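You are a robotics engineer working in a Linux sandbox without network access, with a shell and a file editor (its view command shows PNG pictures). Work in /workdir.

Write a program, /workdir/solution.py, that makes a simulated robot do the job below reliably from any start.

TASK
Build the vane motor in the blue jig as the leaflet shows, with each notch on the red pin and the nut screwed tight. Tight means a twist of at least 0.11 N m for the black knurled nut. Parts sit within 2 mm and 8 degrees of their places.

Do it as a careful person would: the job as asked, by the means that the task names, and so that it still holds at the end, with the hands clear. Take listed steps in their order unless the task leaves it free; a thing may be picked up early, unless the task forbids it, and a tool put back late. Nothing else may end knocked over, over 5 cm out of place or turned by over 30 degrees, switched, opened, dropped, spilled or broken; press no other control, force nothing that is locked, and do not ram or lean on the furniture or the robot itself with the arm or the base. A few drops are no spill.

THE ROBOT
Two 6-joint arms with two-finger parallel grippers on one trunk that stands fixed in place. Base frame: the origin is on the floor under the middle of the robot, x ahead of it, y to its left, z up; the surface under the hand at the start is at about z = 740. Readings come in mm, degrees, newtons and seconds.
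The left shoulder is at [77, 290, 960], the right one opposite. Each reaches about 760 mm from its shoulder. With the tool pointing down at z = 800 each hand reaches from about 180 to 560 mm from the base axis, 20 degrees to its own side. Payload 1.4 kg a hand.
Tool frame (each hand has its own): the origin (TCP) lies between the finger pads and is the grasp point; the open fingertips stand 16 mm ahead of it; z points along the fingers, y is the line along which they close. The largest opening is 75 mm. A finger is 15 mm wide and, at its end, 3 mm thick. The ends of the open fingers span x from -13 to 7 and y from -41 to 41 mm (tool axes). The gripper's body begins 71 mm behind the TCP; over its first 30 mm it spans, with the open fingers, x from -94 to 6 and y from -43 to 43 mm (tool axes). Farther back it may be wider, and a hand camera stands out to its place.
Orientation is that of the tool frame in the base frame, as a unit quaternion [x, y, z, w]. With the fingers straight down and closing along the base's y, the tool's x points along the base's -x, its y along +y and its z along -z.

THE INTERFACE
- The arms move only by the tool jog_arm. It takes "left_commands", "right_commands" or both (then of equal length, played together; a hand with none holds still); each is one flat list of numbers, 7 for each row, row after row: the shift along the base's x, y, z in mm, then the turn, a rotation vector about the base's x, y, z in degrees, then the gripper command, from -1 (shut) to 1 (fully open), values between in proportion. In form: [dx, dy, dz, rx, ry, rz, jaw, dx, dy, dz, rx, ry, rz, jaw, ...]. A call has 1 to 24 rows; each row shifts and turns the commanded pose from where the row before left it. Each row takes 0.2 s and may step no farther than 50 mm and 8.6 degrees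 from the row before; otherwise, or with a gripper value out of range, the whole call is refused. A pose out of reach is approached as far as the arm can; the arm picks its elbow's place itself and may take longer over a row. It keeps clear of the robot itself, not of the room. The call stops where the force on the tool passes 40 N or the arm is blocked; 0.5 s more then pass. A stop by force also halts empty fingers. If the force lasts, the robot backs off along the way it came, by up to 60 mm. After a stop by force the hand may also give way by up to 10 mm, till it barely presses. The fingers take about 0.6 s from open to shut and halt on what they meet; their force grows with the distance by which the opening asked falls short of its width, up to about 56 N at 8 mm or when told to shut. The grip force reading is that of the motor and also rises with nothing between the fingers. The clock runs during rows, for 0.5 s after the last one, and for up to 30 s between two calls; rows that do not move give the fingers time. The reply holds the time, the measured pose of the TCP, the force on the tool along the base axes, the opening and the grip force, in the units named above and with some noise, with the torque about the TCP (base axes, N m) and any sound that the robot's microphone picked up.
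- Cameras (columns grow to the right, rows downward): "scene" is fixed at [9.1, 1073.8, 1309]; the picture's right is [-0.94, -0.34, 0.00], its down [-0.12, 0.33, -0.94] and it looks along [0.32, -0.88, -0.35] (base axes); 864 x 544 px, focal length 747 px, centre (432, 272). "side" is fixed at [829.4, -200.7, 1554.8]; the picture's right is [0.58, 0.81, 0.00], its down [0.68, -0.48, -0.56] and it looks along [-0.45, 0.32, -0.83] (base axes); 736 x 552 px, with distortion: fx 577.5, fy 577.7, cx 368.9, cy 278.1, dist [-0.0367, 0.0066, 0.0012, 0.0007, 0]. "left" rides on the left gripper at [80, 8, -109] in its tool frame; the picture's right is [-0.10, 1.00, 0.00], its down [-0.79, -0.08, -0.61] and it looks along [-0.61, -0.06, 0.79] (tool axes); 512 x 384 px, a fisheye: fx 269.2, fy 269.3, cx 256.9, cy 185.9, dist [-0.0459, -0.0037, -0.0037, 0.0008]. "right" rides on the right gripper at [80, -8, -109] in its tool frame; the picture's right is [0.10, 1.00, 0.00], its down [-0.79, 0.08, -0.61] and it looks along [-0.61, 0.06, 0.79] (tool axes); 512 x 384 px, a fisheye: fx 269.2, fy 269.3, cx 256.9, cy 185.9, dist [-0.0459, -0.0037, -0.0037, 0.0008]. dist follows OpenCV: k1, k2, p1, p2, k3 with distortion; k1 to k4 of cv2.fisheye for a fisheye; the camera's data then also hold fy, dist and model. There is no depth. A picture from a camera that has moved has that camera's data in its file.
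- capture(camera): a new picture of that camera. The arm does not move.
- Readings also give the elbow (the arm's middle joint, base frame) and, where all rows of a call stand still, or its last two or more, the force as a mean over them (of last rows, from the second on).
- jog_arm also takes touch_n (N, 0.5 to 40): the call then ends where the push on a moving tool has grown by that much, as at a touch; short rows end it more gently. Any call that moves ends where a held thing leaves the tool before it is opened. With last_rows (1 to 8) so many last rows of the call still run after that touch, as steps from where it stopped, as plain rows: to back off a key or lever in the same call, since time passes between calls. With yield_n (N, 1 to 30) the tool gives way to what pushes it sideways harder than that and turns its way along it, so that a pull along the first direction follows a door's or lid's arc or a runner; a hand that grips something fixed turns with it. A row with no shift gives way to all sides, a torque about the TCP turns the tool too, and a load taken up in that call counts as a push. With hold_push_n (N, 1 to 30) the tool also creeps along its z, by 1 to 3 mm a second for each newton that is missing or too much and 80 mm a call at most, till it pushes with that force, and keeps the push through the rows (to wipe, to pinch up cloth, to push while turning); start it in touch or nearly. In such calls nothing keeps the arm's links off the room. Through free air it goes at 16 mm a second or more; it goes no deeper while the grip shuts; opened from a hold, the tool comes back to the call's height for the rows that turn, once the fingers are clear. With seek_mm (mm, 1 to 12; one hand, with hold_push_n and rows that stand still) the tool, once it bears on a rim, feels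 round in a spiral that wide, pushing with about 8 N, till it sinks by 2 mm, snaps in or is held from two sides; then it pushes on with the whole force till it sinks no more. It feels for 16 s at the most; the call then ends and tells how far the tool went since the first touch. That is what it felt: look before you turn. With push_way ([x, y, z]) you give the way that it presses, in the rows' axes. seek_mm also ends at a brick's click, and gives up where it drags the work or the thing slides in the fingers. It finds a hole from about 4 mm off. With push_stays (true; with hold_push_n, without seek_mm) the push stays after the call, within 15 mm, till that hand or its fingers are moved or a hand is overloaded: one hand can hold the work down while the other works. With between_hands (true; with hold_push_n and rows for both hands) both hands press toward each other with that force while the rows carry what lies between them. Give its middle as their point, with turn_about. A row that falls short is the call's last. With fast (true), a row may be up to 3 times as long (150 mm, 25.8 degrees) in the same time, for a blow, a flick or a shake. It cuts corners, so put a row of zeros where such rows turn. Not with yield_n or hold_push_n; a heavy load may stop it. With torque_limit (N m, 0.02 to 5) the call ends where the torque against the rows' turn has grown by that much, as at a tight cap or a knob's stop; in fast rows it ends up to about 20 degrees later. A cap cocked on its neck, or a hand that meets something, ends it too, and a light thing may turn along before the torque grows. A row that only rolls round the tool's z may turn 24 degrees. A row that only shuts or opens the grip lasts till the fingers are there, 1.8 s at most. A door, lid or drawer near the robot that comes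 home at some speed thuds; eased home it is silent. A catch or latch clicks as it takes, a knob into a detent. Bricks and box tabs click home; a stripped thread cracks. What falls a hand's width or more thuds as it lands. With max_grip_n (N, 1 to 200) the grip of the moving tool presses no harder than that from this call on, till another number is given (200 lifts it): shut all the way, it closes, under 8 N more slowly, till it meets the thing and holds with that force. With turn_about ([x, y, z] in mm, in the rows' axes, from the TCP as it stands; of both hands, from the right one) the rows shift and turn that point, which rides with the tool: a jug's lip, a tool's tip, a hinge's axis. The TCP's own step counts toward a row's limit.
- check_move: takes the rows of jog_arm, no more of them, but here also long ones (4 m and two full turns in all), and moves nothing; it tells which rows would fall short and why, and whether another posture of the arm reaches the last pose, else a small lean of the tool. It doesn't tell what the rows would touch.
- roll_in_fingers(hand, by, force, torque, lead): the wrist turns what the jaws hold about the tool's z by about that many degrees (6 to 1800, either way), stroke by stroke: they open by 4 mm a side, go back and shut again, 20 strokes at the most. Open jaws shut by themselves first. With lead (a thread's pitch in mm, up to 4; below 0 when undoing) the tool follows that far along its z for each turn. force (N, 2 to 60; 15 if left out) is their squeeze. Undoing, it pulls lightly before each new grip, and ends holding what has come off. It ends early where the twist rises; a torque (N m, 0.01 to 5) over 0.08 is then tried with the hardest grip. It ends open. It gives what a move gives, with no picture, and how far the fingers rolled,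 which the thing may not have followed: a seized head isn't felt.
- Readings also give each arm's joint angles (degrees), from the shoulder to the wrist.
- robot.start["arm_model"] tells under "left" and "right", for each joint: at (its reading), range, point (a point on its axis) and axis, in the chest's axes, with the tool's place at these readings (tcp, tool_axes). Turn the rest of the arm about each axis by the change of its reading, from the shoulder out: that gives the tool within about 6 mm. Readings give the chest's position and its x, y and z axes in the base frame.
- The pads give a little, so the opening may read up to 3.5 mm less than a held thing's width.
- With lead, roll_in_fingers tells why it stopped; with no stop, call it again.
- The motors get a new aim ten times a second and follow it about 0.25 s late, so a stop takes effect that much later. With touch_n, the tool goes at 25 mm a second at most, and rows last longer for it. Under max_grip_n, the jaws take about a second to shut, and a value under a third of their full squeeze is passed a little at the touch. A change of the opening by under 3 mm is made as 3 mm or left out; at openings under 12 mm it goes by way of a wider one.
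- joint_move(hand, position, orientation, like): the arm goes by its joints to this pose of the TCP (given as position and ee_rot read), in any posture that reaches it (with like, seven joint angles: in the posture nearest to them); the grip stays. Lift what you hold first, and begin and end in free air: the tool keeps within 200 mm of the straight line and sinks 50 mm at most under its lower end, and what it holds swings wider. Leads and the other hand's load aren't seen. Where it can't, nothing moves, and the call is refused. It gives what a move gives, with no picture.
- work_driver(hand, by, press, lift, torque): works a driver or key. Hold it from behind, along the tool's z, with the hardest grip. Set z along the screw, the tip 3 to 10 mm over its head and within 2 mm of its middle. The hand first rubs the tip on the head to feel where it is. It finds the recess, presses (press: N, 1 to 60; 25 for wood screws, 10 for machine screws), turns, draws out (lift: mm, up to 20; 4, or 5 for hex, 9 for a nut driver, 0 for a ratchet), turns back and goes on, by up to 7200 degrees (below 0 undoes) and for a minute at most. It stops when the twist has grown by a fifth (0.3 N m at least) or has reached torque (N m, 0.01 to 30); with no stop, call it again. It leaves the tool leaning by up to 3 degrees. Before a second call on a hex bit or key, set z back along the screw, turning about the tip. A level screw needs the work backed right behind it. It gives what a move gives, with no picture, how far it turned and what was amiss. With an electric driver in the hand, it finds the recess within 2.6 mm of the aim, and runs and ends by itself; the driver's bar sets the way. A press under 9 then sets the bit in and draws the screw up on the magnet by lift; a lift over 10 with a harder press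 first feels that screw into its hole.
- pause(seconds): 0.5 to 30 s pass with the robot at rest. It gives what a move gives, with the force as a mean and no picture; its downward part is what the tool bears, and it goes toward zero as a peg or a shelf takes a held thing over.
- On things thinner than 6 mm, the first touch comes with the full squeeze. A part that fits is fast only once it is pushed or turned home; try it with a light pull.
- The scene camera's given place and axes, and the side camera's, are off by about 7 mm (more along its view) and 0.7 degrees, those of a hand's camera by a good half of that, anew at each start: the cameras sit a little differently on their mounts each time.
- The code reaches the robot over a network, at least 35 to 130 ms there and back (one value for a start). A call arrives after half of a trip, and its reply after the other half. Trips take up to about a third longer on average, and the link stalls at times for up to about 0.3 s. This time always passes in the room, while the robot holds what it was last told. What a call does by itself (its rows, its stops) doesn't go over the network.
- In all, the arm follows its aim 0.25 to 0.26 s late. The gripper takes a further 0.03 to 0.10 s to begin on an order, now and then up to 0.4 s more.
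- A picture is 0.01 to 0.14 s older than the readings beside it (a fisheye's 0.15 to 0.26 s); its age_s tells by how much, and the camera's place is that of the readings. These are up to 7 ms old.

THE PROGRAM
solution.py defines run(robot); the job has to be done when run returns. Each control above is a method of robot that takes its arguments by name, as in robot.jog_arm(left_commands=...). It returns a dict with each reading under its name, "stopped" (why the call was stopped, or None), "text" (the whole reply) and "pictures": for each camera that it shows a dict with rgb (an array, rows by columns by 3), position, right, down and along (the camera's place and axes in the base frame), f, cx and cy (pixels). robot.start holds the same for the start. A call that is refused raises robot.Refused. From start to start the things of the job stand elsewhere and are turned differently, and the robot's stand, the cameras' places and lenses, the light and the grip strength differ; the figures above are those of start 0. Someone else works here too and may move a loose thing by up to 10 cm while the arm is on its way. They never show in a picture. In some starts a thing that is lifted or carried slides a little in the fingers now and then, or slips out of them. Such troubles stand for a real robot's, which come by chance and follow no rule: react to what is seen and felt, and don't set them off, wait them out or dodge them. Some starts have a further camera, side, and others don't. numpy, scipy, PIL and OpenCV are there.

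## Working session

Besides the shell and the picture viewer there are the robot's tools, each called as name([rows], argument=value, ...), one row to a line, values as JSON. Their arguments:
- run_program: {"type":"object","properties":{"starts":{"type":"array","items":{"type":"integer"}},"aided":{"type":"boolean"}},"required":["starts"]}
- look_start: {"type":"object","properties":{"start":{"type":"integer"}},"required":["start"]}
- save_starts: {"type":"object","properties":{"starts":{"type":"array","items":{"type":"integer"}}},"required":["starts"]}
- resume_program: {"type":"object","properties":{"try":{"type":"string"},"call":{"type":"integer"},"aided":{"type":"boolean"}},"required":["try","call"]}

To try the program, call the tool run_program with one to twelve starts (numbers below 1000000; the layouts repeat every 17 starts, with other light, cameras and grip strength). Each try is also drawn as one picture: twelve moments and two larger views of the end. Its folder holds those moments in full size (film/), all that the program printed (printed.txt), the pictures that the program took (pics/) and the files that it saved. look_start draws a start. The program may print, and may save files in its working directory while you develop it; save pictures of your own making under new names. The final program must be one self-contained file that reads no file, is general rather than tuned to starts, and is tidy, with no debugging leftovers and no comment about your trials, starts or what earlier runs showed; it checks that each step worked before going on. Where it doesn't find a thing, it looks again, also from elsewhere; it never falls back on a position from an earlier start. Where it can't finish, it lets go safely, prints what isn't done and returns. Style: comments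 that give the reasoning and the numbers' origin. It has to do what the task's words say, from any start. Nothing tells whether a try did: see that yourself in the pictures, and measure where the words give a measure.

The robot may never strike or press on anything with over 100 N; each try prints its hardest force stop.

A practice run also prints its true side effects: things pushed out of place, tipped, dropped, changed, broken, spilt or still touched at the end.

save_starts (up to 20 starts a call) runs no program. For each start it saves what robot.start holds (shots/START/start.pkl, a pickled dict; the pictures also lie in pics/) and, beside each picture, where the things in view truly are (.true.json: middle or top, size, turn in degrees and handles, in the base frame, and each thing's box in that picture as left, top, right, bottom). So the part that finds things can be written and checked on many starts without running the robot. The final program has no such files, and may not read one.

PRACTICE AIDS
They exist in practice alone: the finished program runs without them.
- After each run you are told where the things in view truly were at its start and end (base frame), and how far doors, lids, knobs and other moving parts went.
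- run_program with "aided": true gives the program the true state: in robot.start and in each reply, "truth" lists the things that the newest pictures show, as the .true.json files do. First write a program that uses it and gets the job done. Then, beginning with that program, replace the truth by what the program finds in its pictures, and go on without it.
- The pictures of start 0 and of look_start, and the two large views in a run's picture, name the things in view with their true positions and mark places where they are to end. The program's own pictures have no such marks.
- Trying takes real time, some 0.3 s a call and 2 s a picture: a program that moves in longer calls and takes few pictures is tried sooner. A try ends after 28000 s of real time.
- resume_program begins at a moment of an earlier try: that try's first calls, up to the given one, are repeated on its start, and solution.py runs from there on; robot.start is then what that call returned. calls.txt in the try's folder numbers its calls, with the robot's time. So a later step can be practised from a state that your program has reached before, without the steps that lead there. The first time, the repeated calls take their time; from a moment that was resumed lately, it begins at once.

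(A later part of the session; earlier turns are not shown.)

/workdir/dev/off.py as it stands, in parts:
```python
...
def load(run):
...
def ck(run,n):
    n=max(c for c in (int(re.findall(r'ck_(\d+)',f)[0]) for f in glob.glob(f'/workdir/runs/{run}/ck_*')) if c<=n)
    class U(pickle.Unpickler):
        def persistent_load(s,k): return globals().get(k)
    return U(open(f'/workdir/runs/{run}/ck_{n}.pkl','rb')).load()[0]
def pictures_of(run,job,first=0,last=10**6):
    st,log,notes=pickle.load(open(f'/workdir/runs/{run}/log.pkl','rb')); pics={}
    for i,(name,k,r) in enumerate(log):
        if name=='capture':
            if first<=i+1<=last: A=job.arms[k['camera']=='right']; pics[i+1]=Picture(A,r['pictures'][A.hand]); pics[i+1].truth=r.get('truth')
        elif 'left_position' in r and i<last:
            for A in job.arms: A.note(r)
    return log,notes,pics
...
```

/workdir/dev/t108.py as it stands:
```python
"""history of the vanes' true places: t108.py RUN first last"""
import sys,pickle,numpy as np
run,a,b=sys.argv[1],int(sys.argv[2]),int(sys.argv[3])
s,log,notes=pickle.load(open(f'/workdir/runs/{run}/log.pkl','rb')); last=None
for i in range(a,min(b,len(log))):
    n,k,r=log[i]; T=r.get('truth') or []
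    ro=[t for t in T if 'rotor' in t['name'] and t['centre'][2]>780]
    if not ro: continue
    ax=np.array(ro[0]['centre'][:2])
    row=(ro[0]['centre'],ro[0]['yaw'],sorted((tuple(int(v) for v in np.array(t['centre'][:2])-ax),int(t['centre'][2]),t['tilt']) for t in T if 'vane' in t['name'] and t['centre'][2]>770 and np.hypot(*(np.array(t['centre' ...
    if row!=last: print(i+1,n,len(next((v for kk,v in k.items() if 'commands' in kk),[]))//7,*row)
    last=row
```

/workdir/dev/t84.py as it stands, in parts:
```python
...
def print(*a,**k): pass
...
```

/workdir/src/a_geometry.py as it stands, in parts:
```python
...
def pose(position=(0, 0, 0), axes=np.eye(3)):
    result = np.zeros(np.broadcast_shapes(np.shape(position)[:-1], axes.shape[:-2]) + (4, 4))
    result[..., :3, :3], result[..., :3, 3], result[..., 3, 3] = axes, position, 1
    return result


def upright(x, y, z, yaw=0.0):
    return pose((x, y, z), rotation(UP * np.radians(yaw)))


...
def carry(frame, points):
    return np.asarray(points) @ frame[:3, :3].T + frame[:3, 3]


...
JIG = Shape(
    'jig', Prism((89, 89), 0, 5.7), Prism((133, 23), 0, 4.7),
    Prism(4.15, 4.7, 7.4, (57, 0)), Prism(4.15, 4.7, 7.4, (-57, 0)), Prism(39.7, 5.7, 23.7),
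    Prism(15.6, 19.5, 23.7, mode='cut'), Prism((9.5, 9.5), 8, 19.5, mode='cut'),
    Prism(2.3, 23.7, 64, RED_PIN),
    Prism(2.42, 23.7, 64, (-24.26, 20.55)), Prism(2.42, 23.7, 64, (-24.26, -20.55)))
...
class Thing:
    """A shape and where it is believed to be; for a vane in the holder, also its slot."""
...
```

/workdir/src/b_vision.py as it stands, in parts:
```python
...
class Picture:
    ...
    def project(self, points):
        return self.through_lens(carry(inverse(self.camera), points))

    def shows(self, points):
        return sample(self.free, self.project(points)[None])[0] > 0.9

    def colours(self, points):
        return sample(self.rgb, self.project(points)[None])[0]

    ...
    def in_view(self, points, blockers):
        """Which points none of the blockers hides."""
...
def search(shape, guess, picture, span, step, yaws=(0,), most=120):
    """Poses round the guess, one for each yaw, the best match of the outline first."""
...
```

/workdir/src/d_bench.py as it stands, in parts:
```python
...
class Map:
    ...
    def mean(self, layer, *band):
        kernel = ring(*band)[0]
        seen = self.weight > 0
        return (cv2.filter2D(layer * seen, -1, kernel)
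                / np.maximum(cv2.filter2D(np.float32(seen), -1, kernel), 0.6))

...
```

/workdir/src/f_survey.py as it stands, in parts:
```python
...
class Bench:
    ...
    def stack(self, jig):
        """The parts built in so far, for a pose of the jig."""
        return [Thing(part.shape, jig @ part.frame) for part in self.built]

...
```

```bash
cd /workdir; python3 dev/t103.py 062; grep -c '^!!' runs/062_*/trace.txt; grep -n '^!!\|^==' runs/062_start334/trace.txt | cut -c1-170; grep -n '^!!\|^==' runs/062_start333/trace.txt | cut -c1-170;
```

```text
062_start333 0: 14 15 15 | 90: 14 14 15 | 180: 14 14 14 | 270: 14 14 15
062_start335 0: 14 14 15 | 90: 14 14 14 | 180: 14 14 15 | 270: 15 15 15
062_start336 0: 14 14 15 | 90: 14 15 15 | 180: 15 15 15 | 270: 14 14 15
062_start337 0: 14 14 15 | 90: 14 14 14 | 180: 14 15 15 | 270: 14 15 15
062_start338 0: 16 16 16 | 90: 14 15 15 | 180: 15 15 15 | 270: 14 14 14
062_start339 0: 14 14 15 | 90: 14 15 15 | 180: 14 15 15 | 270: 14 14 14
062_start340 0: 15 15 15 | 90: 14 14 15 | 180: 14 15 15 | 270: 14 15 15
062_start341 0: 14 14 15 | 90: 14 15 15 | 180: 16 16 16 | 270: 15 15 15
062_start342 0: 14 15 14 | 90: 14 15 15 | 180: 14 15 15 | 270: 14 14 15
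062_start343 0: 14 14 14 | 90: 14 14 14 | 180: 14 15 15 | 270: 14 14 15
062_start344 0: 14 14 14 | 90: 16 16 16 | 180: 14 15 15 | 270: 14 14 14
[(14, 36), (15, 5), (16, 3)]
[(14, 21), (15, 20), (16, 3)]
[(14, 10), (15, 31), (16, 3)]
runs/062_start333/trace.txt:7
runs/062_start334/trace.txt:18
runs/062_start335/trace.txt:1
runs/062_start336/trace.txt:0
runs/062_start337/trace.txt:1
runs/062_start338/trace.txt:3
runs/062_start339/trace.txt:1
runs/062_start340/trace.txt:1
runs/062_start341/trace.txt:0
runs/062_start342/trace.txt:2
runs/062_start343/trace.txt:1
runs/062_start344/trace.txt:0
50:== bearing call 40 right (8, 1.6666666666666665)  cost 1.0 at [ 513. -253.] to [458.  -9. 761.] yaws [6, 95]
73:== lower plate call 67 left (0, 1.0)  cost 0.1 at [414.  91.] to [458.  -9. 764.] yaws [76, 77]
98:== rotor call 89 right (0, 1.0)  cost 0.8 at [ 353. -225.] to [458.  -9. 748.] yaws [13, 107]
118:== cylinder call 117 right (8, 1.6666666666666665)  cost 1.2 at [317. -31.] to [458.  -9. 774.] yaws [151, 101]
139:== vane call 143 right (8, 3)  cost 2.5 at [ 349. -137.] to [458.   6. 774.] yaws [87, 89]
172:== vane call 186 right (16, 6)  cost 2.8 at [ 416. -143.] to [472. -10. 774.] yaws [87, -1]
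198:== vane call 213 left (16, 6)  cost 3.3 at [ 314. -137.] to [457. -24. 774.] yaws [-93, -92]
236:!! the vane does not lie home
237:== vane call 261 left (16, 6)  cost 4.6 at [457. -24.] to [457. -24. 774.] yaws [-92, -92]
242:== vane call 267 left (24, 6)  cost 8.1 at [439. -26.] to [457. -24. 774.] yaws [-105, -92]
246:!! the vane is not where it was
279:== vane call 324 right (30, -5)  cost 4.1 at [ 381. -140.] to [457. -24. 774.] yaws [86, 88]
405:!! the vane does not go in
407:== vane call 408 left (16, 6)  cost 3.3 at [352.   4.] to [457. -24. 774.] yaws [0, -94]
412:!! the vane is not where it was
416:== vane call 418 left (16, 6)  cost 7.3 at [353.   1.] to [457. -24. 774.] yaws [2, -94]
425:!! adrift 431 [ 4.2 -0.  11.6 -0.6 -1.5  0.4] [ 38.  59.  44.  69.  78. -55.]
534:!! the vane does not go in
536:== vane call 518 left (16, 6)  cost 3.3 at [351.   6.] to [457. -24. 774.] yaws [0, -94]
544:!! adrift 529 [ 4.2  0.3 12.  -0.6 -1.3  0.5] [ 38.  58.  44.  69.  78. -55.]
655:!! the vane does not go in
657:== vane call 641 left (16, 6)  cost 3.3 at [351.   5.] to [457. -24. 774.] yaws [0, -94]
666:!! adrift 653 [ 4.4 -0.9 14.6 -0.9 -1.5  0.6] [ 38.  60.  42.  71.  78. -55.]
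783:!! the vane does not go in
785:== vane call 768 left (16, 6)  cost 3.3 at [352.   3.] to [457. -24. 774.] yaws [0, -94]
794:!! adrift 780 [ 3.2 -0.6 12.5 -0.5 -1.   0.8] [ 38.  60.  42.  71.  78. -55.]
901:!! the vane does not go in
903:== vane call 891 left (16, 6)  cost 3.3 at [351.   5.] to [457. -24. 774.] yaws [0, -93]
909:!! the vane is not where it was
913:== vane call 903 left (16, 6)  cost 3.3 at [353.   8.] to [457. -24. 774.] yaws [0, -93]
1035:!! the vane does not go in
1037:== vane call 1027 left (16, 6)  cost 3.3 at [354.   2.] to [457. -24. 774.] yaws [0, -94]
1042:!! the vane is not where it was
1046:== vane call 1036 left (16, 6)  cost 7.3 at [355.   5.] to [457. -24. 774.] yaws [-1, -94]
1055:!! adrift 1048 [ 4.1 -0.2 12.9 -0.8 -1.6  0.4] [ 38.  58.  45.  69.  78. -55.]
1168:!! the vane does not go in
1170:== vane call 1171 left (16, 6)  cost 3.3 at [351.   5.] to [457. -24. 774.] yaws [0, -94]
1178:!! adrift 1182 [ 3.8 -0.7 13.  -0.6 -1.6  0.6] [ 38.  58.  45.  69.  78. -55.]
53:== bearing call 42 left (36, 4.0)  cost 3.6 at [ 370. -235.] to [505.  -1. 761.] yaws [-60, -96]
131:== lower plate call 97 left (-8, 0.33333333333333337)  cost 1.8 at [363. 114.] to [505.  -1. 764.] yaws [85, 78]
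141:!! adrift 108 [ 4.5  1.3 15.7 -0.9 -1.   0.4] [ 26.  65.  35.  78.  81. 106.]
178:== rotor call 150 right (24, 3.0)  cost 2.5 at [ 566. -189.] to [505.  -1. 748.] yaws [-3, 84]
185:!! STOP call 159 stopped in row 6 (right hand): the held thing left the tool; the comma []
187:!! the right arm fell short: stopped in row 6 (right hand): the held thing left the tool; the commanded pose is now the measured one
191:== rotor call 171 right (24, 3.0)  cost 2.5 at [ 552. -191.] to [505.  -1. 748.] yaws [-1, 84]
212:== cylinder call 197 left (0, 1.0)  cost 5.1 at [425.  -6.] to [352.  28. 740.] yaws [-150, -120]
220:== cylinder call 211 right (-8, 0.33333333333333337)  cost 2.0 at [357.  22.] to [505.  -1. 774.] yaws [-72, -90]
243:== vane call 236 right (-8, 3)  cost 2.2 at [ 377. -128.] to [505. -16. 774.] yaws [99, -91]
271:== vane call 265 left (24, -5)  cost 4.3 at [ 412. -125.] to [490.  -1. 774.] yaws [-81, 0]
277:!! the fingers do not get round the vane
278:== vane call 275 left (24, -3)  cost 5.2 at [ 345. -141.] to [505.  13. 774.] yaws [-82, -90]
284:!! the fingers do not get round the vane
285:== vane call 283 right (24, 6)  cost 5.7 at [ 446. -126.] to [520.  -1. 774.] yaws [99, 0]
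332:== vane call 344 left (24, -5)  cost 8.3 at [ 412. -126.] to [490.  -1. 774.] yaws [-81, -1]
336:!! bias 354 [-0.2 -0.8  0.2 -1.1 -0.1 -0.1]
339:!! the fingers do not get round the vane
340:== vane call 356 left (24, -3)  cost 9.3 at [ 344. -141.] to [505.  14. 774.] yaws [-81, -91]
400:== vane call 408 right (24, -5)  cost 12.3 at [ 413. -131.] to [490.  -1. 774.] yaws [99, -1]
424:== upper plate call 432 left (-8, 0.33333333333333337)  cost 5.9 at [569. 146.] to [352.  28. 740.] yaws [-122, -78]
427:== upper plate call 437 left (-8, 0.33333333333333337)  cost 6.1 at [568. 148.] to [352.  28. 740.] yaws [-117, -156]
441:== upper plate call 463 right (-8, 0.33333333333333337)  cost 1.5 at [354.  28.] to [505.  -1. 798.] yaws [6, -84]
478:== bearing call 508 right (24, 3.0)  cost 2.7 at [590. -82.] to [505.  -1. 803.] yaws [24, 0]
499:== nut call 539 right (-8, 0.33333333333333337)  cost 1.5 at [315. -33.] to [505.  -1. 819.] yaws [156, -84]
518:== spanner call 570 left (36, 4.0) cost 0 sweep 132
```

```bash
cd /workdir && sed -n 198,279p runs/062_start334/trace.txt | cut -c1-200; python3 dev/t108.py 062_start334 225 262 | cut -c1-200
```

```text
== vane call 213 left (16, 6)  cost 3.3 at [ 314. -137.] to [457. -24. 774.] yaws [-93, -92]
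   check holder 463 0.94 [-2.5 -2.1  2.2 -0.5 -0.7 -0. ] z 742.4 notch 0.91
   check holder 475 0.94 [-0.6 -0.9  0.2 -0.  -0.5 -0.1] z 742.7 notch 0.91
   at [-1.7 -0.6 -0.2] [0.3 0.1 0. ]
   at [-1.9 -0.3 -0.8] [0.3 0.3 0.1]
   at [-0.6 -0.4 -0.7] [-0.   0.3 -0. ]
   gripped 3.0 50.1
   check holder 447 0.92 [-0.1 -0.2  0.4 -0.2 -0.5  0.2] z 743.1 notch 0.91
   drift 0.3 46
   jig 337 0.83 [ 0.2  0.3  1.3  0.2 -0.   0.1] tilt 0.21
   rotor 171 0.84 [-0.2  0.2  0.  -0.  -0.   0.4]
   jig 336 0.87 [ 0.2  0.2 -0.4 -0.1  0.1 -0.2] tilt 0.16
   rotor 171 0.77 [ 0.  -0.1  0.1 -0.   0.   0.2]
  over 23.3 [ 0.2  0.6 28.9 -0.3 -0.3 -0.4] [0. 0.]  
  peck [-0.1  0.8 17.2  0.1 -0.8 -0.2] [-1.0, 0.7, 1.0]
   jig 347 0.85 [-0.4 -0.8  0.2  0.1  0.  -0.1] tilt 0.22
   rotor 157 0.85 [ 0.   0.1  0.1 -0.   0.  -0.7]
   drift 0.6 49
   jig 342 0.81 [ 0.3  0.6  0.3 -0.1  0.1  0.1] tilt 0.2
   rotor 153 0.87 [ 0.  -0.1  0.1 -0.   0.   0.2]
  true [-0.9  0.1 12.6 -0.1 -0.1 -0.4] 12 r 15.6 [([450.0, 0.0, 786.0], 0), ([450.0, -16.0, 798.0], 0)]
   drift 0.4 49
   jig 349 0.84 [-0.3 -0.6 -0.3  0.1  0.1 -0.1] tilt 0.34
   rotor 151 0.84 [ 0.   0.3  0.1 -0.1  0.  -0.2]
  true [ 0.6  0.3 11.3 -0.1 -0.6  0.2] 12 r 14.1 [([450.0, 0.0, 786.0], 0), ([449.0, -14.0, 797.0], 1)]
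   jig 346 0.81 [-0.2  0.   1.1 -0.   0.1 -0. ] tilt 0.38
   rotor 168 0.76 [ 0.1  0.2 -0.  -0.  -0.  -0.5]
  placed 0 0.0 [0. 0. 0. 0. 0. 0.] [([464.0, 0.0, 785.0], 179.0, 0), ([450.0, 14.0, 785.0], -90.0, 0), ([449.0, -14.0, 785.0], -91.0, 0)]
   jig 401 0.83 [ 0.7  2.  -0.7 -0.2  0.2  0.2] tilt 0.45
   rotor 113 0.86 [-0.1 -0.3  0.   0.  -0.   0. ]
  placed 0 0.0 [0. 0. 0. 0. 0. 0.] [([464.0, 0.0, 785.0], 179.0, 0), ([450.0, 14.0, 785.0], -90.0, 0), ([449.0, -14.0, 785.0], -91.0, 0)]
   jig 370 0.91 [-1.8 -2.6 -0.2 -0.  -0.3  0.2] tilt 0.16
   rotor 103 0.8 [-0.2  0.2 -0.1 -0.  -0.  -0. ]
  placed 6 0.4 [0. 0. 0. 0. 0. 0.] [([464.0, 0.0, 785.0], 179.0, 0), ([450.0, 14.0, 785.0], -90.0, 0), ([449.0, -14.0, 785.0], -91.0, 0)]
   jig 472 0.87 [ 0.2 -1.4  0.6  0.4 -0.6  0.1] tilt 0.58
   rotor 102 0.86 [ 0.6  0.1  0.2 -0.   0.  -0. ]
  placed 0 0.0 [0. 0. 0. 0. 0. 0.] [([464.0, 0.0, 785.0], 179.0, 0), ([450.0, 14.0, 785.0], -90.0, 0), ([449.0, -14.0, 785.0], -91.0, 0)]
Trying again, because the vane does not lie home.
!! the vane does not lie home
== vane call 261 left (16, 6)  cost 4.6 at [457. -24.] to [457. -24. 774.] yaws [-92, -92]
   drift 0.8 44
   drift 0.3 44
   check holder 351 0.85 [ 2.   4.5 -0.9 -1.  -0.2  0. ] z 742.2 notch 0.56
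   check vane 29 0.68 [-17.2  -1.6   0.2  -0.1   0.  166.7] z 787.0 notch 0.0
== vane call 267 left (24, 6)  cost 8.1 at [439. -26.] to [457. -24. 774.] yaws [-105, -92]
   check holder 292 0.9 [-0.2 -0.3 -1.1 -1.   0.1 -0.6] z 741.1 notch 0.75
   check vane 38 0.51 [ 0.9  2.2  0.2 -0.   0.  -0.5] z 787.2 notch 0.0
Trying again, because the vane is not where it was.
!! the vane is not where it was
     vane [539.5  47.5] 0.38 [(0.53, 39), (0.47, 71)]  0.38
     vane [556.  46.] 0.36 [(0.49, 63), (0.67, 59)]  0.44
     vane [553.  37.] 0.36 [(0.55, 170), (0.34, 120)]  0.31
    fallen vane [539.5  70. ] 0.22 [(0.73, -61), (0.26, 38)] [0.43 0.39] 0.04
    fallen vane [436.   65.5] 0.21 [(0.4, -67), (0.7, 40)] [0.45 0.49] 0.21
    fallen vane [560.5  50.5] 0.2 [(0.42, 49), (0.48, 17)] [0.48 0.36] 0.17
   drift 0.4 49
     vane [536.5  50.5] 0.34 [(0.51, 141), (0.53, 82)]  0.36
     vane [556.  46.] 0.29 [(0.49, 63), (0.67, 59)]  0.37
     vane [553.  37.] 0.28 [(0.55, 170), (0.34, 120)]  0.23
    fallen vane [560.5  50.5] 0.17 [(0.42, 49), (0.48, 17)] [0.52 0.37] 0.31
    fallen vane [539.5  70. ] 0.17 [(0.73, -61), (0.45, 51)] [0.38 0.39] -0.08
    fallen vane [ 392.5 -165.5] 0.17 [(0.55, -3), (0.0, 0)] [0.43 0.42] 0.02
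     vane [535.   47.5] 0.31 [(0.61, 171), (0.47, 108)]  0.35
     vane [556.  46.] 0.25 [(0.49, 63), (0.67, 59)]  0.33
     vane [553.  37.] 0.24 [(0.55, 170), (0.34, 120)]  0.19
    fallen vane [539.5  70. ] 0.15 [(0.73, -61), (0.45, 51)] [0.38 0.39] -0.08
    fallen vane [560.5  50.5] 0.15 [(0.42, 49), (0.48, 17)] [0.45 0.36] 0.08
    fallen vane [ 392.5 -165.5] 0.12 [(0.83, -5), (0.55, -3)] [0.24 0.5 ] 0.24
     vane [535.   47.5] 0.25 [(0.61, 171), (0.47, 108)]  0.29
     vane [557.5  41.5] 0.2 [(0.47, 69), (0.49, 149)]  0.18
     vane [550.   35.5] 0.19 [(0.6, 162), (0.35, 119)]  0.16
    fallen vane [539.5  70. ] 0.12 [(0.73, -61), (0.45, 51)] [0.54 0.43] 0.36
    fallen vane [560.5  50.5] 0.12 [(0.42, 49), (0.48, 17)] [0.5  0.39] 0.25
     vane [535.  46.] 0.25 [(0.48, 97), (0.59, 171)]  0.28
     vane [557.5  44.5] 0.18 [(0.47, 69), (0.66, 59)]  0.24
     vane [553.  37.] 0.16 [(0.55, 170), (0.34, 120)]  0.11
    fallen vane [560.5  50.5] 0.11 [(0.42, 49), (0.48, 17)] [0.49 0.4 ] 0.2
    fallen vane [539.5  70. ] 0.11 [(0.73, -61), (0.45, 51)] [0.54 0.43] 0.36
     vane [535.  46.] 0.2 [(0.48, 97), (0.59, 171)]  0.23
     vane [557.5  44.5] 0.14 [(0.47, 69), (0.66, 59)]  0.2
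     vane [553.  37.] 0.13 [(0.55, 170), (0.34, 120)]  0.08
== vane call 324 right (30, -5)  cost 4.1 at [ 381. -140.] to [457. -24. 774.] yaws [86, 88]
226 pause 0 [450.0, 0.0, 786.0] 180.0 [((0, 14), 785, 0), ((1, -18), 830, 1), ((14, 0), 785, 0)]
228 jog_arm 5 [450.0, 0.0, 786.0] 180.0 [((-1, -15), 814, 0), ((0, 14), 785, 0), ((14, 0), 785, 0)]
232 jog_arm 7 [450.0, 0.0, 786.0] 179.0 [((-1, -15), 802, 1), ((0, 14), 785, 0), ((14, 0), 785, 0)]
236 jog_arm 4 [450.0, 0.0, 786.0] 179.0 [((0, -16), 798, 0), ((0, 14), 785, 0), ((14, 0), 785, 0)]
242 jog_arm 7 [450.0, 0.0, 786.0] 179.0 [((-1, -14), 797, 1), ((0, 14), 785, 0), ((14, 0), 785, 0)]
247 jog_arm 4 [450.0, 0.0, 786.0] 179.0 [((-1, -14), 785, 0), ((0, 14), 785, 0), ((14, 0), 785, 0)]
```

```bash
cd /workdir && sed -n 225,250p runs/062_start334/calls.txt | cut -c1-160; ls runs/062_start334/pics | head -0; ls runs/062_start334/pics | grep png | sed -n '/^0[6-9]/p' | head -60 | tr '\n' ' '
```

```text
225 383.9 s capture
226 385.1 s pause
227 385.2 s capture
228 387.2 s jog_arm
229 387.3 s capture
230 388.4 s pause
231 388.5 s capture
232 390.9 s jog_arm
233 391.0 s capture
234 392.1 s pause
235 392.2 s capture
236 394.0 s jog_arm
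237 394.1 s capture
238 395.2 s pause
239 395.4 s capture
240 396.5 s pause
241 396.6 s capture
242 398.9 s jog_arm
243 399.0 s capture
244 400.2 s pause
245 400.3 s capture
246 401.9 s jog_arm
247 403.6 s jog_arm
248 405.4 s jog_arm
249 407.2 s jog_arm
250 407.5 s capture
063_right.png 066_right.png 068_right.png 070_right.png 074_right.png 076_right.png 081_right.png 083_right.png 087_left.png 089_left.png 093_left.png 095_left.png 097_left.png 
```

```bash
cd /workdir && sed -n 250,262p runs/062_start334/calls.txt; python3 - <<'EOF'
import pickle
s,log,notes=pickle.load(open('runs/062_start334/log.pkl','rb'))
for i in range(248,262):
    n,k,r=log[i]; print(i+1,n,{kk:(list(v.keys()) if isinstance(v,dict) else '') for kk,v in r.items() if kk=='pictures'}, r.get('left_position'))
print([x for x in notes if x[0]=='placed'][-8:])
EOF
ls runs/062_start334/pics | grep png | tr '\n' ' '; grep -n "def views_of" -A22 src/f_survey.py; grep -n "def red" -A10 src/b_vision.py;  grep -n "def in_view" -A18 src/b_vision.py
```

```text
250 407.5 s capture
251 408.6 s pause
252 408.7 s capture
253 411.4 s jog_arm
254 411.5 s capture
255 412.7 s pause
256 412.8 s capture
257 416.6 s jog_arm
258 416.8 s capture
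259 421.0 s jog_arm
260 421.1 s capture
261 423.4 s jog_arm
262 430.2 s jog_arm
249 jog_arm {'pictures': []} [453.1, -7.0, 834.7]
250 capture {'pictures': ['left']} None
251 pause {'pictures': []} [453.2, -7.1, 834.7]
252 capture {'pictures': ['left']} None
253 jog_arm {'pictures': []} [456.4, 19.7, 867.1]
254 capture {'pictures': ['left']} None
255 pause {'pictures': []} [456.4, 19.8, 867.1]
256 capture {'pictures': ['left']} None
257 jog_arm {'pictures': []} [401.4, 33.9, 863.3]
258 capture {'pictures': ['left']} None
259 jog_arm {'pictures': []} [402.3, -44.8, 867.1]
260 capture {'pictures': ['left']} None
261 jog_arm {'pictures': []} [403.0, -43.7, 892.9]
262 jog_arm {'pictures': []} [454.6, -9.8, 854.5]
[('placed', 181, 'vane'), ('placed', 186, 'vane'), ('placed', 209, 'vane'), ('placed', 213, 'vane'), ('placed', 252, 'vane'), ('placed', 256, 'vane'), ('placed', 258, 'vane'), ('placed', 260, 'vane')]
000_left.png 000_right.png 000_scene.png 000_side.png 004_left.png 006_left.png 009_left.png 011_left.png 014_left.png 016_left.png 019_left.png 022_left.png 024_left.png 028_right.png 031_right.png 033_right.png 036_right.png 039_right.png 041_right.png 043_right.png 046_right.png 049_right.png 051_right.png 054_right.png 056_right.png 059_right.png 063_right.png 066_right.png 068_right.png 070_right.png 074_right.png 076_right.png 081_right.png 083_right.png 087_left.png 089_left.png 093_left.png 095_left.png 097_left.png 1000_left.png 1002_left.png 1004_left.png 1006_left.png 1008_left.png 1010_left.png 1012_left.png 1014_left.png 1016_left.png 1018_left.png 1020_left.png 1022_left.png 1024_left.png 1026_left.png 1028_left.png 1030_left.png 1032_left.png 1034_left.png 1036_left.png 1038_left.png 1040_left.png 1042_left.png 1044_left.png 1046_left.png 1048_left.png 104_left.png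 1051_left.png 1053_left.png 1055_left.png 1057_left.png 1059_left.png 1061_left.png 1063_left.png 1065_left.png 1067_left.png 1069_left.png 1071_left.png 1073_left.png 1075_left.png 1078_left.png 1080_left.png 1087_left.png 1090_left.png 1092_left.png 1094_left.png 1097_left.png 1099_left.png 109_left.png 1101_left.png 1106_left.png 1109_left.png 1111_left.png 1113_left.png 1115_left.png 1117_left.png 1119_left.png 1121_left.png 1123_left.png 1125_left.png 1127_left.png 1129_left.png 1131_left.png 1133_left.png 1135_left.png 1137_left.png 1139_left.png 113_right.png 1141_left.png 1143_left.png 1145_left.png 1147_left.png 1149_left.png 1151_left.png 1153_left.png 1155_left.png 1157_left.png 1159_left.png 115_right.png 1161_left.png 1163_left.png 1165_left.png 1167_left.png 1169_left.png 1171_left.png 1173_left.png 1176_left.png 1178_left.png 1180_left.png 1182_left.png 1184_left.png 1186_left.png 1188_left.png 1190_left.png 1192_left.png 1195_left.png 1197_left.png 1199_left.png 119_right.png 1201_left.png 1203_left.png 1205_left.png 1207_left.png 1209_left.png 1212_left.png 1214_left.png 1216_left.png 1218_left.png 121_right.png 1220_left.png 1222_left.png 1224_left.png 1226_left.png 1233_left.png 1235_left.png 1237_left.png 123_right.png 1241_left.png 1245_left.png 1247_left.png 1249_left.png 1251_left.png 1253_left.png 1255_left.png 1257_left.png 1259_left.png 125_right.png 1261_left.png 1263_left.png 1265_left.png 1267_left.png 1269_left.png 1271_left.png 1273_left.png 1275_left.png 1277_left.png 1279_left.png 1281_left.png 1283_left.png 1286_left.png 1288_left.png 128_right.png 1290_left.png 1292_left.png 1294_left.png 1296_left.png 1298_left.png 1300_left.png 1302_left.png 1304_left.png 1306_left.png 1308_left.png 1310_left.png 1312_left.png 1314_left.png 1316_left.png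 1318_left.png 1320_left.png 1322_left.png 1324_left.png 1326_left.png 1328_left.png 132_right.png 1330_left.png 1332_left.png 1334_left.png 1336_left.png 1338_left.png 1341_left.png 1343_left.png 1345_left.png 1347_left.png 1349_left.png 134_right.png 1351_left.png 1353_left.png 1356_left.png 1358_left.png 139_right.png 141_right.png 143_right.png 146_right.png 149_right.png 151_right.png 153_right.png 155_right.png 158_right.png 160_right.png 165_right.png 170_right.png 172_right.png 174_right.png 178_right.png 180_right.png 182_right.png 184_right.png 186_right.png 188_right.png 190_right.png 193_right.png 195_right.png 197_right.png 199_right.png 201_right.png 203_right.png 209_right.png 211_right.png 214_right.png 216_right.png 220_right.png 222_right.png 225_right.png 227_right.png 229_right.png 232_right.png 234_right.png 236_right.png 241_right.png 243_right.png 245_right.png 249_left.png 251_left.png 256_left.png 259_left.png 261_left.png 263_left.png 265_left.png 267_left.png 269_left.png 271_left.png 273_left.png 275_left.png 277_left.png 279_left.png 285_left.png 287_left.png 289_left.png 291_left.png 293_left.png 295_left.png 299_left.png 301_left.png 303_left.png 305_left.png 309_right.png 312_right.png 314_right.png 317_left.png 319_left.png 322_left.png 324_left.png 326_left.png 329_right.png 331_right.png 333_right.png 335_right.png 339_left.png 341_left.png 343_left.png 345_left.png 348_right.png 350_right.png 353_right.png 355_right.png 358_left.png 360_left.png 362_left.png 364_left.png 368_right.png 370_right.png 373_right.png 375_right.png 377_right.png 380_right.png 382_right.png 385_right.png 389_right.png 392_right.png 395_right.png 397_right.png 400_right.png 403_right.png 406_right.png 409_right.png 413_right.png 416_right.png 419_right.png 421_right.png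 424_right.png 427_right.png 430_right.png 432_right.png 435_right.png 438_right.png 442_right.png 445_right.png 447_right.png 456_left.png 459_left.png 461_left.png 463_left.png 465_left.png 467_left.png 469_left.png 476_left.png 479_left.png 481_left.png 483_left.png 485_left.png 487_left.png 489_left.png 491_left.png 493_left.png 495_left.png 497_left.png 499_left.png 501_left.png 503_left.png 505_left.png 507_left.png 509_left.png 512_left.png 514_left.png 516_left.png 518_left.png 520_left.png 522_left.png 524_left.png 526_left.png 528_left.png 530_left.png 532_left.png 534_left.png 536_left.png 538_left.png 540_left.png 542_left.png 544_left.png 546_left.png 548_left.png 550_left.png 553_left.png 555_left.png 557_left.png 559_left.png 561_left.png 568_left.png 570_left.png 572_left.png 577_left.png 580_left.png 582_left.png 584_left.png 586_left.png 588_left.png 590_left.png 592_left.png 594_left.png 596_left.png 598_left.png 600_left.png 602_left.png 604_left.png 606_left.png 608_left.png 610_left.png 612_left.png 614_left.png 616_left.png 618_left.png 620_left.png 623_left.png 625_left.png 627_left.png 629_left.png 631_left.png 633_left.png 635_left.png 637_left.png 639_left.png 641_left.png 643_left.png 645_left.png 647_left.png 649_left.png 651_left.png 653_left.png 655_left.png 657_left.png 659_left.png 661_left.png 663_left.png 665_left.png 667_left.png 669_left.png 671_left.png 673_left.png 676_left.png 678_left.png 681_left.png 683_left.png 685_left.png 687_left.png 694_left.png 696_left.png 698_left.png 703_left.png 707_left.png 709_left.png 711_left.png 713_left.png 715_left.png 717_left.png 719_left.png 721_left.png 723_left.png 725_left.png 727_left.png 729_left.png 731_left.png 733_left.png 735_left.png 737_left.png 739_left.png 741_left.png 743_left.png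 745_left.png 747_left.png 749_left.png 751_left.png 753_left.png 755_left.png 757_left.png 759_left.png 761_left.png 763_left.png 766_left.png 768_left.png 770_left.png 772_left.png 774_left.png 776_left.png 778_left.png 780_left.png 782_left.png 784_left.png 786_left.png 788_left.png 790_left.png 792_left.png 794_left.png 796_left.png 798_left.png 800_left.png 802_left.png 804_left.png 807_left.png 809_left.png 812_left.png 814_left.png 816_left.png 824_left.png 826_left.png 828_left.png 833_left.png 836_left.png 838_left.png 840_left.png 842_left.png 844_left.png 846_left.png 848_left.png 850_left.png 852_left.png 854_left.png 856_left.png 858_left.png 860_left.png 862_left.png 864_left.png 866_left.png 869_left.png 871_left.png 873_left.png 875_left.png 877_left.png 879_left.png 881_left.png 883_left.png 885_left.png 887_left.png 889_left.png 891_left.png 893_left.png 895_left.png 897_left.png 899_left.png 902_left.png 904_left.png 907_left.png 909_left.png 911_left.png 913_left.png 915_left.png 917_left.png 919_left.png 921_left.png 923_left.png 925_left.png 927_left.png 929_left.png 931_left.png 933_left.png 935_left.png 938_left.png 940_left.png 942_left.png 949_left.png 951_left.png 955_left.png 957_left.png 959_left.png 961_left.png 963_left.png 965_left.png 969_left.png 972_left.png 974_left.png 976_left.png 978_left.png 980_left.png 982_left.png 984_left.png 986_left.png 988_left.png 990_left.png 992_left.png 994_left.png 996_left.png 998_left.png 121:    def views_of(self, arm, target, count):
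122-        """Poses at a safe height that show the target beside the fingertips, from far-apart sides."""
123-        views = []
124-        for yaw in range(-135, 136, 15):
125-            for lean in (0, 15, 30):
126-                axes = tool_axes(yaw, lean)
127-                eye, sight = axes @ arm.mount[:3, 3], axes @ [-0.37, 0, 0.93]
128-                distance = (SAFE + 30 + eye[2] - target[2, 3]) / -sight[2]
129-                view = pose(target[:3, 3] - distance * sight - eye, axes)
130-                unhindered = view[0, 3] > BEAM_X and arm.hidden(view, Thing(BEARING, target)) == 0
131-                if unhindered and arm.joints_for(view)[1] > 6:
132-                    views.append((yaw, lean, view))
133-        chosen = views[:1]
134-        while len(chosen) < min(count, len(views)):
135-            chosen.append(max(views, key=lambda v: min(np.hypot(v[0] - c[0], 2 * (v[1] - c[1])) for c in chosen)))
136-        return [view for *_, view in sorted(chosen, key=lambda v: v[0])]
137-
138-    def spot(self, sought, pictures, weak, lost=None):
139-        """The thing of this shape that the pictures show best and that is not known yet.
140-
141-        A thing in plain view has a merit over 0.7, a chance likeness seldom over 0.5.
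142-        So a weak match is only for when no more pictures are to come.
143-        """
69:    def red(self, points):
70-        """Which points show the vanes' red: 1.7 to 2.4 times their green, where bronze has 1.2."""
71-        colours = self.colours(points)
72-        return (colours[:, 0] > 1.45 * colours[:, 1]) & self.shows(points)
73-
74-    def in_view(self, points, blockers):
75-        """Which points none of the blockers hides."""
76-        free = np.ones(len(points), bool)
77-        for thing in blockers:
78-            if free.any():
79-                local = inverse(thing.frame)
74:    def in_view(self, points, blockers):
75-        """Which points none of the blockers hides."""
76-        free = np.ones(len(points), bool)
77-        for thing in blockers:
78-            if free.any():
79-                local = inverse(thing.frame)
80-                free[free] = ~thing.shape.hides(carry(local, points[free]), carry(local, self.camera[:3, 3]))
81-        return free
82-
83-    def across(self, points, tangents):
84-        """Pixels of edge points, the edges' normals there, and the pixels per mm along them."""
85-        pixels = self.project(points)
86-        along = (self.project(points + 0.01 * tangents) - pixels) / 0.01
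87-        length = np.linalg.norm(along, axis=1) + 1e-9
88-        return pixels, along[:, ::-1] * [1, -1] / length[:, None], length
89-
90-    def nearest_edges(self, pixels, normals, reach):
91-        """How far along each normal the likeliest edge lies, and how strong it is."""
92-        steps = np.arange(-reach - 1, reach + 1.01, 0.5)
```

```bash
cd /workdir && python3 - <<'EOF'
import cv2,numpy as np
ims=[cv2.imread(f'runs/062_start334/pics/{n}_left.png') for n in (293,295,299,301,303,305)]
print([i.shape for i in ims])
cv2.imwrite('/tmp/a.png',np.vstack([np.hstack(ims[:3]),np.hstack(ims[3:])]))
EOF
grep -n "capture" runs/062_start334/calls.txt | awk '{print $1}' | cut -d: -f2 | grep -n "^25[0-9]$\|^260$"; ls runs/062_start334/pics | grep png | sort -n | grep -n "" | sed -n 118,140p | tr '\n' ' '
```

```text
[(384, 512, 3), (384, 512, 3), (384, 512, 3), (384, 512, 3), (384, 512, 3), (384, 512, 3)]
103:250
104:252
105:254
106:256
107:258
108:260
118:312_right.png 119:314_right.png 120:317_left.png 121:319_left.png 122:322_left.png 123:324_left.png 124:326_left.png 125:329_right.png 126:331_right.png 127:333_right.png 128:335_right.png 129:339_left.png 130:341_left.png 131:343_left.png 132:345_left.png 133:348_right.png 134:350_right.png 135:353_right.png 136:355_right.png 137:358_left.png 138:360_left.png 139:362_left.png 140:364_left.png 
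```

```bash
cd /workdir && python3 - <<'EOF'
import cv2,numpy as np,glob,os
fs=sorted(glob.glob('runs/062_start334/pics/*.png'),key=lambda f:int(os.path.basename(f).split('_')[0]))[4:]
fs=fs[102:108]; print(fs)
ims=[cv2.imread(f) for f in fs]
cv2.imwrite('/tmp/a.png',np.vstack([np.hstack(ims[:3]),np.hstack(ims[3:])]))
EOF
```

```text
['runs/062_start334/pics/285_left.png', 'runs/062_start334/pics/287_left.png', 'runs/062_start334/pics/289_left.png', 'runs/062_start334/pics/291_left.png', 'runs/062_start334/pics/293_left.png', 'runs/062_start334/pics/295_left.png']
```

View /tmp/a.png

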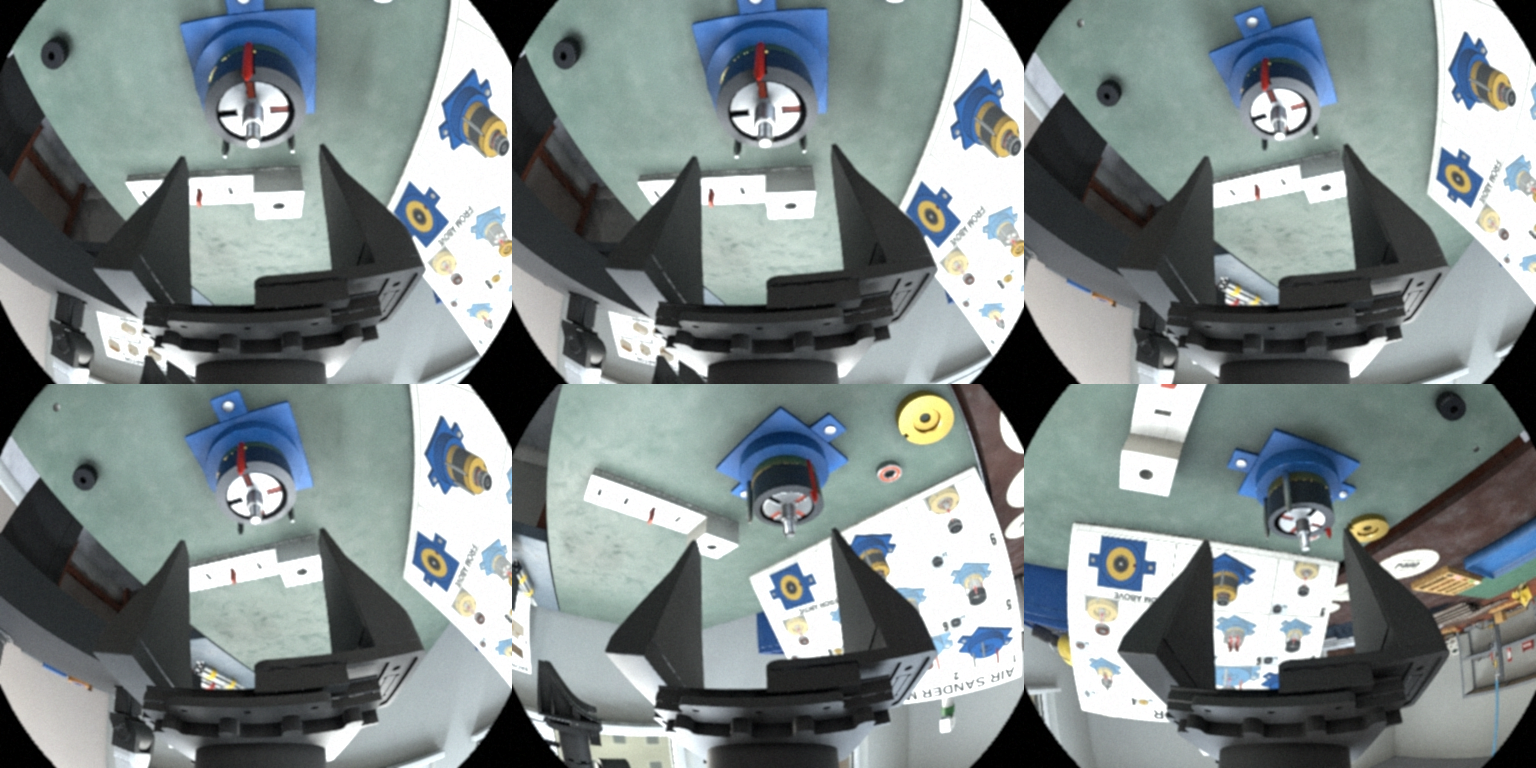

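```bash
cd /workdir && sed -n 1,82p src/b_vision.py; cat dev/off.py | head -50; sed -n 1,40p dev/wrap.py
```

```text
# ---------------------------------------------------------------- pictures

def sample(image, pixels, kind=cv2.INTER_LINEAR):
    """The image at a two-dimensional array of pixel positions; zero outside it."""
    return cv2.remap(image, pixels.astype(np.float32), None, kind)


def edge_field(image, blur):
    """Per pixel the cosine and sine of twice the gradient's angle, faded where it is weak."""
    smooth = cv2.GaussianBlur(image, (0, 0), blur)
    dx, dy = (cv2.Sobel(smooth, cv2.CV_32F, *order, scale=1 / 8) for order in ((1, 0), (0, 1)))
    xx, yy, xy = (dx * dx).sum(2), (dy * dy).sum(2), (dx * dy).sum(2)
    return np.dstack([xx - yy, 2 * xy]) / (xx + yy + 12)[..., None]


class Picture:
    """One picture of a hand camera. Its place follows the arm's newest calibration."""

    def __init__(self, arm, data):
        self.arm, self.lens = arm, data
        self.rgb = data['rgb'].astype(np.float32)
        self.joints = arm.joints
        self.fingers = Fingers(arm.opening)
        self.edges = edge_field(self.rgb, 0.9)
        self.free = self.free_part()
        self.locate()

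    def locate(self):
        self.tool = self.arm.truly(self.joints)
        self.camera = self.tool @ self.arm.eye()

    def free_part(self):
        """1 where neither the gripper (all rows from 268 on) nor the lens's rim shows."""
        rows, columns = np.indices(self.rgb.shape[:2])
        hidden = (rows > 268) | (np.hypot(columns - self.lens['cx'], rows - self.lens['cy']) > 262)
        hidden = hidden.astype(np.uint8)
        for side in (1, -1):
            corners = self.through_lens(carry(inverse(self.arm.eye()), self.fingers.corners(side)))
            for k in range(0, len(corners) - 3, 3):
                cv2.fillConvexPoly(hidden, cv2.convexHull(np.int32(corners[k:k + 6].round())), 1)
        hidden[[0, -1]] = hidden[:, [0, -1]] = 1
        return 1 - cv2.dilate(hidden, np.ones((5, 5))).astype(np.float32)

    def drift(self, earlier):
        """By how many pixels the scene has moved since an earlier picture."""
        before, now = (np.uint8(picture.rgb.mean(2)) for picture in (earlier, self))
        corners = cv2.goodFeaturesToTrack(before, 60, 0.02, 8, mask=np.uint8(self.free))
        if corners is None:
            return 0
        found = cv2.calcOpticalFlowPyrLK(before, now, corners, None)[0]
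        return np.percentile(np.linalg.norm(found - corners, axis=2), 70)  # a held thing stays put

    def through_lens(self, points):
        radius = np.hypot(points[..., 0], points[..., 1]) + 1e-9
        angle = np.minimum(np.arctan2(radius, points[..., 2]), 1.4)
        scale = angle * np.polyval([*self.lens['dist'][::-1], 1], angle * angle) / radius
        return np.stack([self.lens['f'] * scale * points[..., 0] + self.lens['cx'],
                         self.lens['fy'] * scale * points[..., 1] + self.lens['cy']], -1)

    def project(self, points):
        return self.through_lens(carry(inverse(self.camera), points))

    def shows(self, points):
        return sample(self.free, self.project(points)[None])[0] > 0.9

    def colours(self, points):
        return sample(self.rgb, self.project(points)[None])[0]

    def red(self, points):
        """Which points show the vanes' red: 1.7 to 2.4 times their green, where bronze has 1.2."""
        colours = self.colours(points)
        return (colours[:, 0] > 1.45 * colours[:, 1]) & self.shows(points)

    def in_view(self, points, blockers):
        """Which points none of the blockers hides."""
        free = np.ones(len(points), bool)
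        for thing in blockers:
            if free.any():
                local = inverse(thing.frame)
                free[free] = ~thing.shape.hides(carry(local, points[free]), carry(local, self.camera[:3, 3]))
        return free

import pickle,time,sys,glob,re
for f in sorted(glob.glob('/workdir/src/*.py')): exec(compile(open(f).read(),f,'exec'))
np.set_printoptions(precision=2,suppress=True,linewidth=200)
for _k,_v in (('UP_NUT',UPTURNED[NUT]),('UP_LOW',UPTURNED[LOWER_PLATE]),('UP_UPP',UPTURNED[UPPER_PLATE]),('RIM_LOW',ON_RIM[LOWER_PLATE]),('RIM_UPP',ON_RIM[UPPER_PLATE])): globals()[_k]=_v
Thing.strayed=False; Kinematics.span=75; Kinematics.refused=[]
def load(run):
    st,log,notes=pickle.load(open(f'/workdir/runs/{run}/log.pkl','rb'))
    class R: start=st
    arms=[Arm(R,h) for h in('left','right')]; pics=[]
    for i,(name,k,r) in enumerate(log):
        if name=='capture':
            A=arms[k['camera']=='right']; p=Picture(A,r['pictures'][A.hand]); p.call=i+1; pics.append(p)
        elif 'left_position' in r:
            for A in arms: A.note(r)
    return st,log,notes,arms,pics
def draw(p,items,centre=None,half=90,scale=4,gamma=.7):
    if centre is None: x0,y0,x1,y1=0,0,512,280
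    else:
        u=p.project(np.array(centre,float)[None])[0]; x0=int(np.clip(u[0]-half,0,512-2*half)); y0=int(np.clip(u[1]-half,0,384-2*half)); x1,y1=x0+2*half,y0+2*half
    im=cv2.resize(((p.rgb[y0:y1,x0:x1]/255)**gamma*255).astype(np.uint8),None,fx=scale,fy=scale,interpolation=cv2.INTER_CUBIC)
    for k,(sh,fr,*bl) in enumerate(items):
        P=usable_edges(sh,fr,p,bl[0] if bl else ())[0]
        for u in p.project(carry(fr,P))[::2]: cv2.circle(im,tuple(int(v) for v in np.round((u-[x0,y0]+.5)*scale-.5)),1,[(255,0,255),(0,255,0),(255,255,0)][k%3],-1)
    return im
def save(ims,cols,name='/workdir/pics/f.png'):
    ims=list(ims)
    while len(ims)%cols: ims.append(ims[0]*0)
    cv2.imwrite(name,np.vstack([np.hstack(ims[i:i+cols]) for i in range(0,len(ims),cols)])[...,::-1])
import io
def ck(run,n):
    n=max(c for c in (int(re.findall(r'ck_(\d+)',f)[0]) for f in glob.glob(f'/workdir/runs/{run}/ck_*')) if c<=n)
    class U(pickle.Unpickler):
        def persistent_load(s,k): return globals().get(k)
    return U(open(f'/workdir/runs/{run}/ck_{n}.pkl','rb')).load()[0]
def pictures_of(run,job,first=0,last=10**6):
    st,log,notes=pickle.load(open(f'/workdir/runs/{run}/log.pkl','rb')); pics={}
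    for i,(name,k,r) in enumerate(log):
        if name=='capture':
            if first<=i+1<=last: A=job.arms[k['camera']=='right']; pics[i+1]=Picture(A,r['pictures'][A.hand]); pics[i+1].truth=r.get('truth')
        elif 'left_position' in r and i<last:
            for A in job.arms: A.note(r)
    return log,notes,pics
def scatter(x,y,title,xr,yr,c=None,size=(400,330)):
    im=np.full((size[1],size[0],3),255,np.uint8); P=lambda a,b:(int((a-xr[0])/(xr[1]-xr[0])*size[0]),int((yr[1]-b)/(yr[1]-yr[0])*size[1]))
    for v in np.arange(np.ceil(xr[0]),xr[1]): cv2.line(im,P(v,yr[0]),P(v,yr[1]),(220,)*3 if v else (120,)*3)
    for v in np.arange(np.ceil(yr[0]*2)/2,yr[1],.5): cv2.line(im,P(xr[0],v),P(xr[1],v),(220,)*3 if v else (120,)*3)
    for i,(a,b) in enumerate(zip(x,y)):
        t=0.5 if c is None else float(np.clip(c[i],0,1)); cv2.circle(im,P(a,b),2,(int(255*t),int(160*(1-abs(2*t-1))),int(255*(1-t))),-1)
    cv2.putText(im,title,(4,14),0,.5,(0,0,0),1); cv2.rectangle(im,(0,0),(size[0]-1,size[1]-1),(0,0,0)); return im
SURVEYS={s:glob.glob(f'/workdir/runs/01[56]_start{102+s}')[0].split('/')[-1] for s in range(17)}


# ======== practice wrapper ========
import pickle as _pk, traceback as _tb, time as _time, io as _io
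np.set_printoptions(suppress=True,linewidth=200)
class _Log:
    def __init__(s,robot): s.r=robot; s.start=robot.start; s.Refused=robot.Refused; s.log=[]; s.notes=[]; s.base=0; s.start0=robot.start
    def __getattr__(s,name):
        f=getattr(s.r,name)
        def g(**k):
            r=f(**k); s.log.append((name,k,r)); return r
        return g
for _k,_v in (('UP_NUT',UPTURNED[NUT]),('UP_LOW',UPTURNED[LOWER_PLATE]),('UP_UPP',UPTURNED[UPPER_PLATE]),('RIM_LOW',ON_RIM[LOWER_PLATE]),('RIM_UPP',ON_RIM[UPPER_PLATE])): globals()[_k]=_v
del _v
Thing.strayed=False; Kinematics.span=75; Way.taking=0; Job.moves=0
_NAMED={k:v for k,v in globals().items() if isinstance(v,Shape) or v is ENDWISE or (isinstance(v,type) and v.__module__==Shape.__module__)}
def _named(): return _NAMED
class _P(_pk.Pickler):
    def persistent_id(s,o):
        if o is LOG: return 'LOG'
        if isinstance(o,(Shape,type,Part)): return next((k for k,v in _named().items() if v is o),None)
    def reducer_override(s,o):
        import copyreg
        if any(type(o) is v for v in _named().values()) and not isinstance(o,Shape): return (copyreg._reconstructor,(type(o),object,None),o.__dict__)
        return NotImplemented
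class _U(_pk.Unpickler):
    def persistent_load(s,k): return globals()[k]
def checkpoint(job):
    with open('ck_%d.pkl'%(LOG.base+len(LOG.log)),'wb') as f: _P(f).dump((job,LOG.start0))
def resumed(robot):
    import base64,zlib
    job,LOG.start0=_U(_io.BytesIO(zlib.decompress(base64.b64decode(RESUME[1])))).load(); LOG.base=RESUME[0]
    for a in job.arms: a.refused=getattr(a,'refused',[])
    if 'patch' in globals(): patch(job)
    return job
_run=run
def run(robot):
    global LOG
    LOG=_Log(robot); t=_time.process_time()
    LOG.start0={k:({c:{a:b for a,b in p.items() if a!='rgb'} for c,p in v.items()} if k=='pictures' else v) for k,v in robot.start.items()}
```

```bash
cd /workdir && cat > dev/t112.py <<'EOF'
"""colours of full and empty slots"""
exec(open('/workdir/dev/off.py').read())
rows=[]
for run in sorted(r.split('/')[-1] for a in sys.argv[1:] for r in glob.glob('/workdir/runs/'+a+'*')):
    T=open(f'/workdir/runs/{run}/trace.txt').read()
    st,log,notes=pickle.load(open(f'/workdir/runs/{run}/log.pkl','rb'))
    v=re.search(r'== vane call (\d+)',T); u=re.search(r'== upper plate call (\d+)',T)
    if not v: continue
    a,b=int(v[1]),int(u[1]) if u else 400
    job=ck(run,a)
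    _,_,pics=pictures_of(run,job,a,b)
    placed={n[1] for n in notes if n[0]=='placed'}
    for n in notes:
        if n[0]!='jig' or n[1] not in pics: continue
        p=pics[n[1]]; jig=p.camera@n[3]; tr=p.truth or []
        ro=[t for t in tr if 'rotor' in t['name'] and 780<t['centre'][2]<790]
        if not ro: continue
        axis=np.array(ro[0]['centre'][:2]); blockers=[Thing(JIG,jig),*job.bench.stack(jig)]
        for yaw in (0,90,180,270):
            home=jig@upright(0,0,34.2,yaw)@pose((14.7,0,0)); d=(home[:2,3]-jig[:2,3]); d/=np.linalg.norm(d)
            near=[t for t in tr if 'vane' in t['name'] and np.hypot(*(np.array(t['centre'][:2])-axis-15*d))<9]
            if near and near[0]['centre'][2]>786: continue
            top=carry(home,[[x,y,23.6] for x in range(-4,5,2) for y in (-1,0,1)])
            vis=p.shows(top)&p.in_view(top,blockers)
            sight=p.camera[:3,3]-top.mean(0)
            rows.append(dict(run=run,call=n[1],yaw=yaw,full=bool(near),placed=n[1] in placed,vis=vis,col=p.colours(top),dist=np.linalg.norm(sight),steep=sight[2]/np.linalg.norm(sight),px=np.linalg.norm(p.project(top[2:3])-p.project(top[:1]))/2))
    del log,pics
pickle.dump(rows,open('/workdir/dev/slots.pkl','wb')); print(len(rows))
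EOF
timeout 560 python3 dev/t112.py 052 053 061 062 2>&1 | tail -5
```

```text
4260
```

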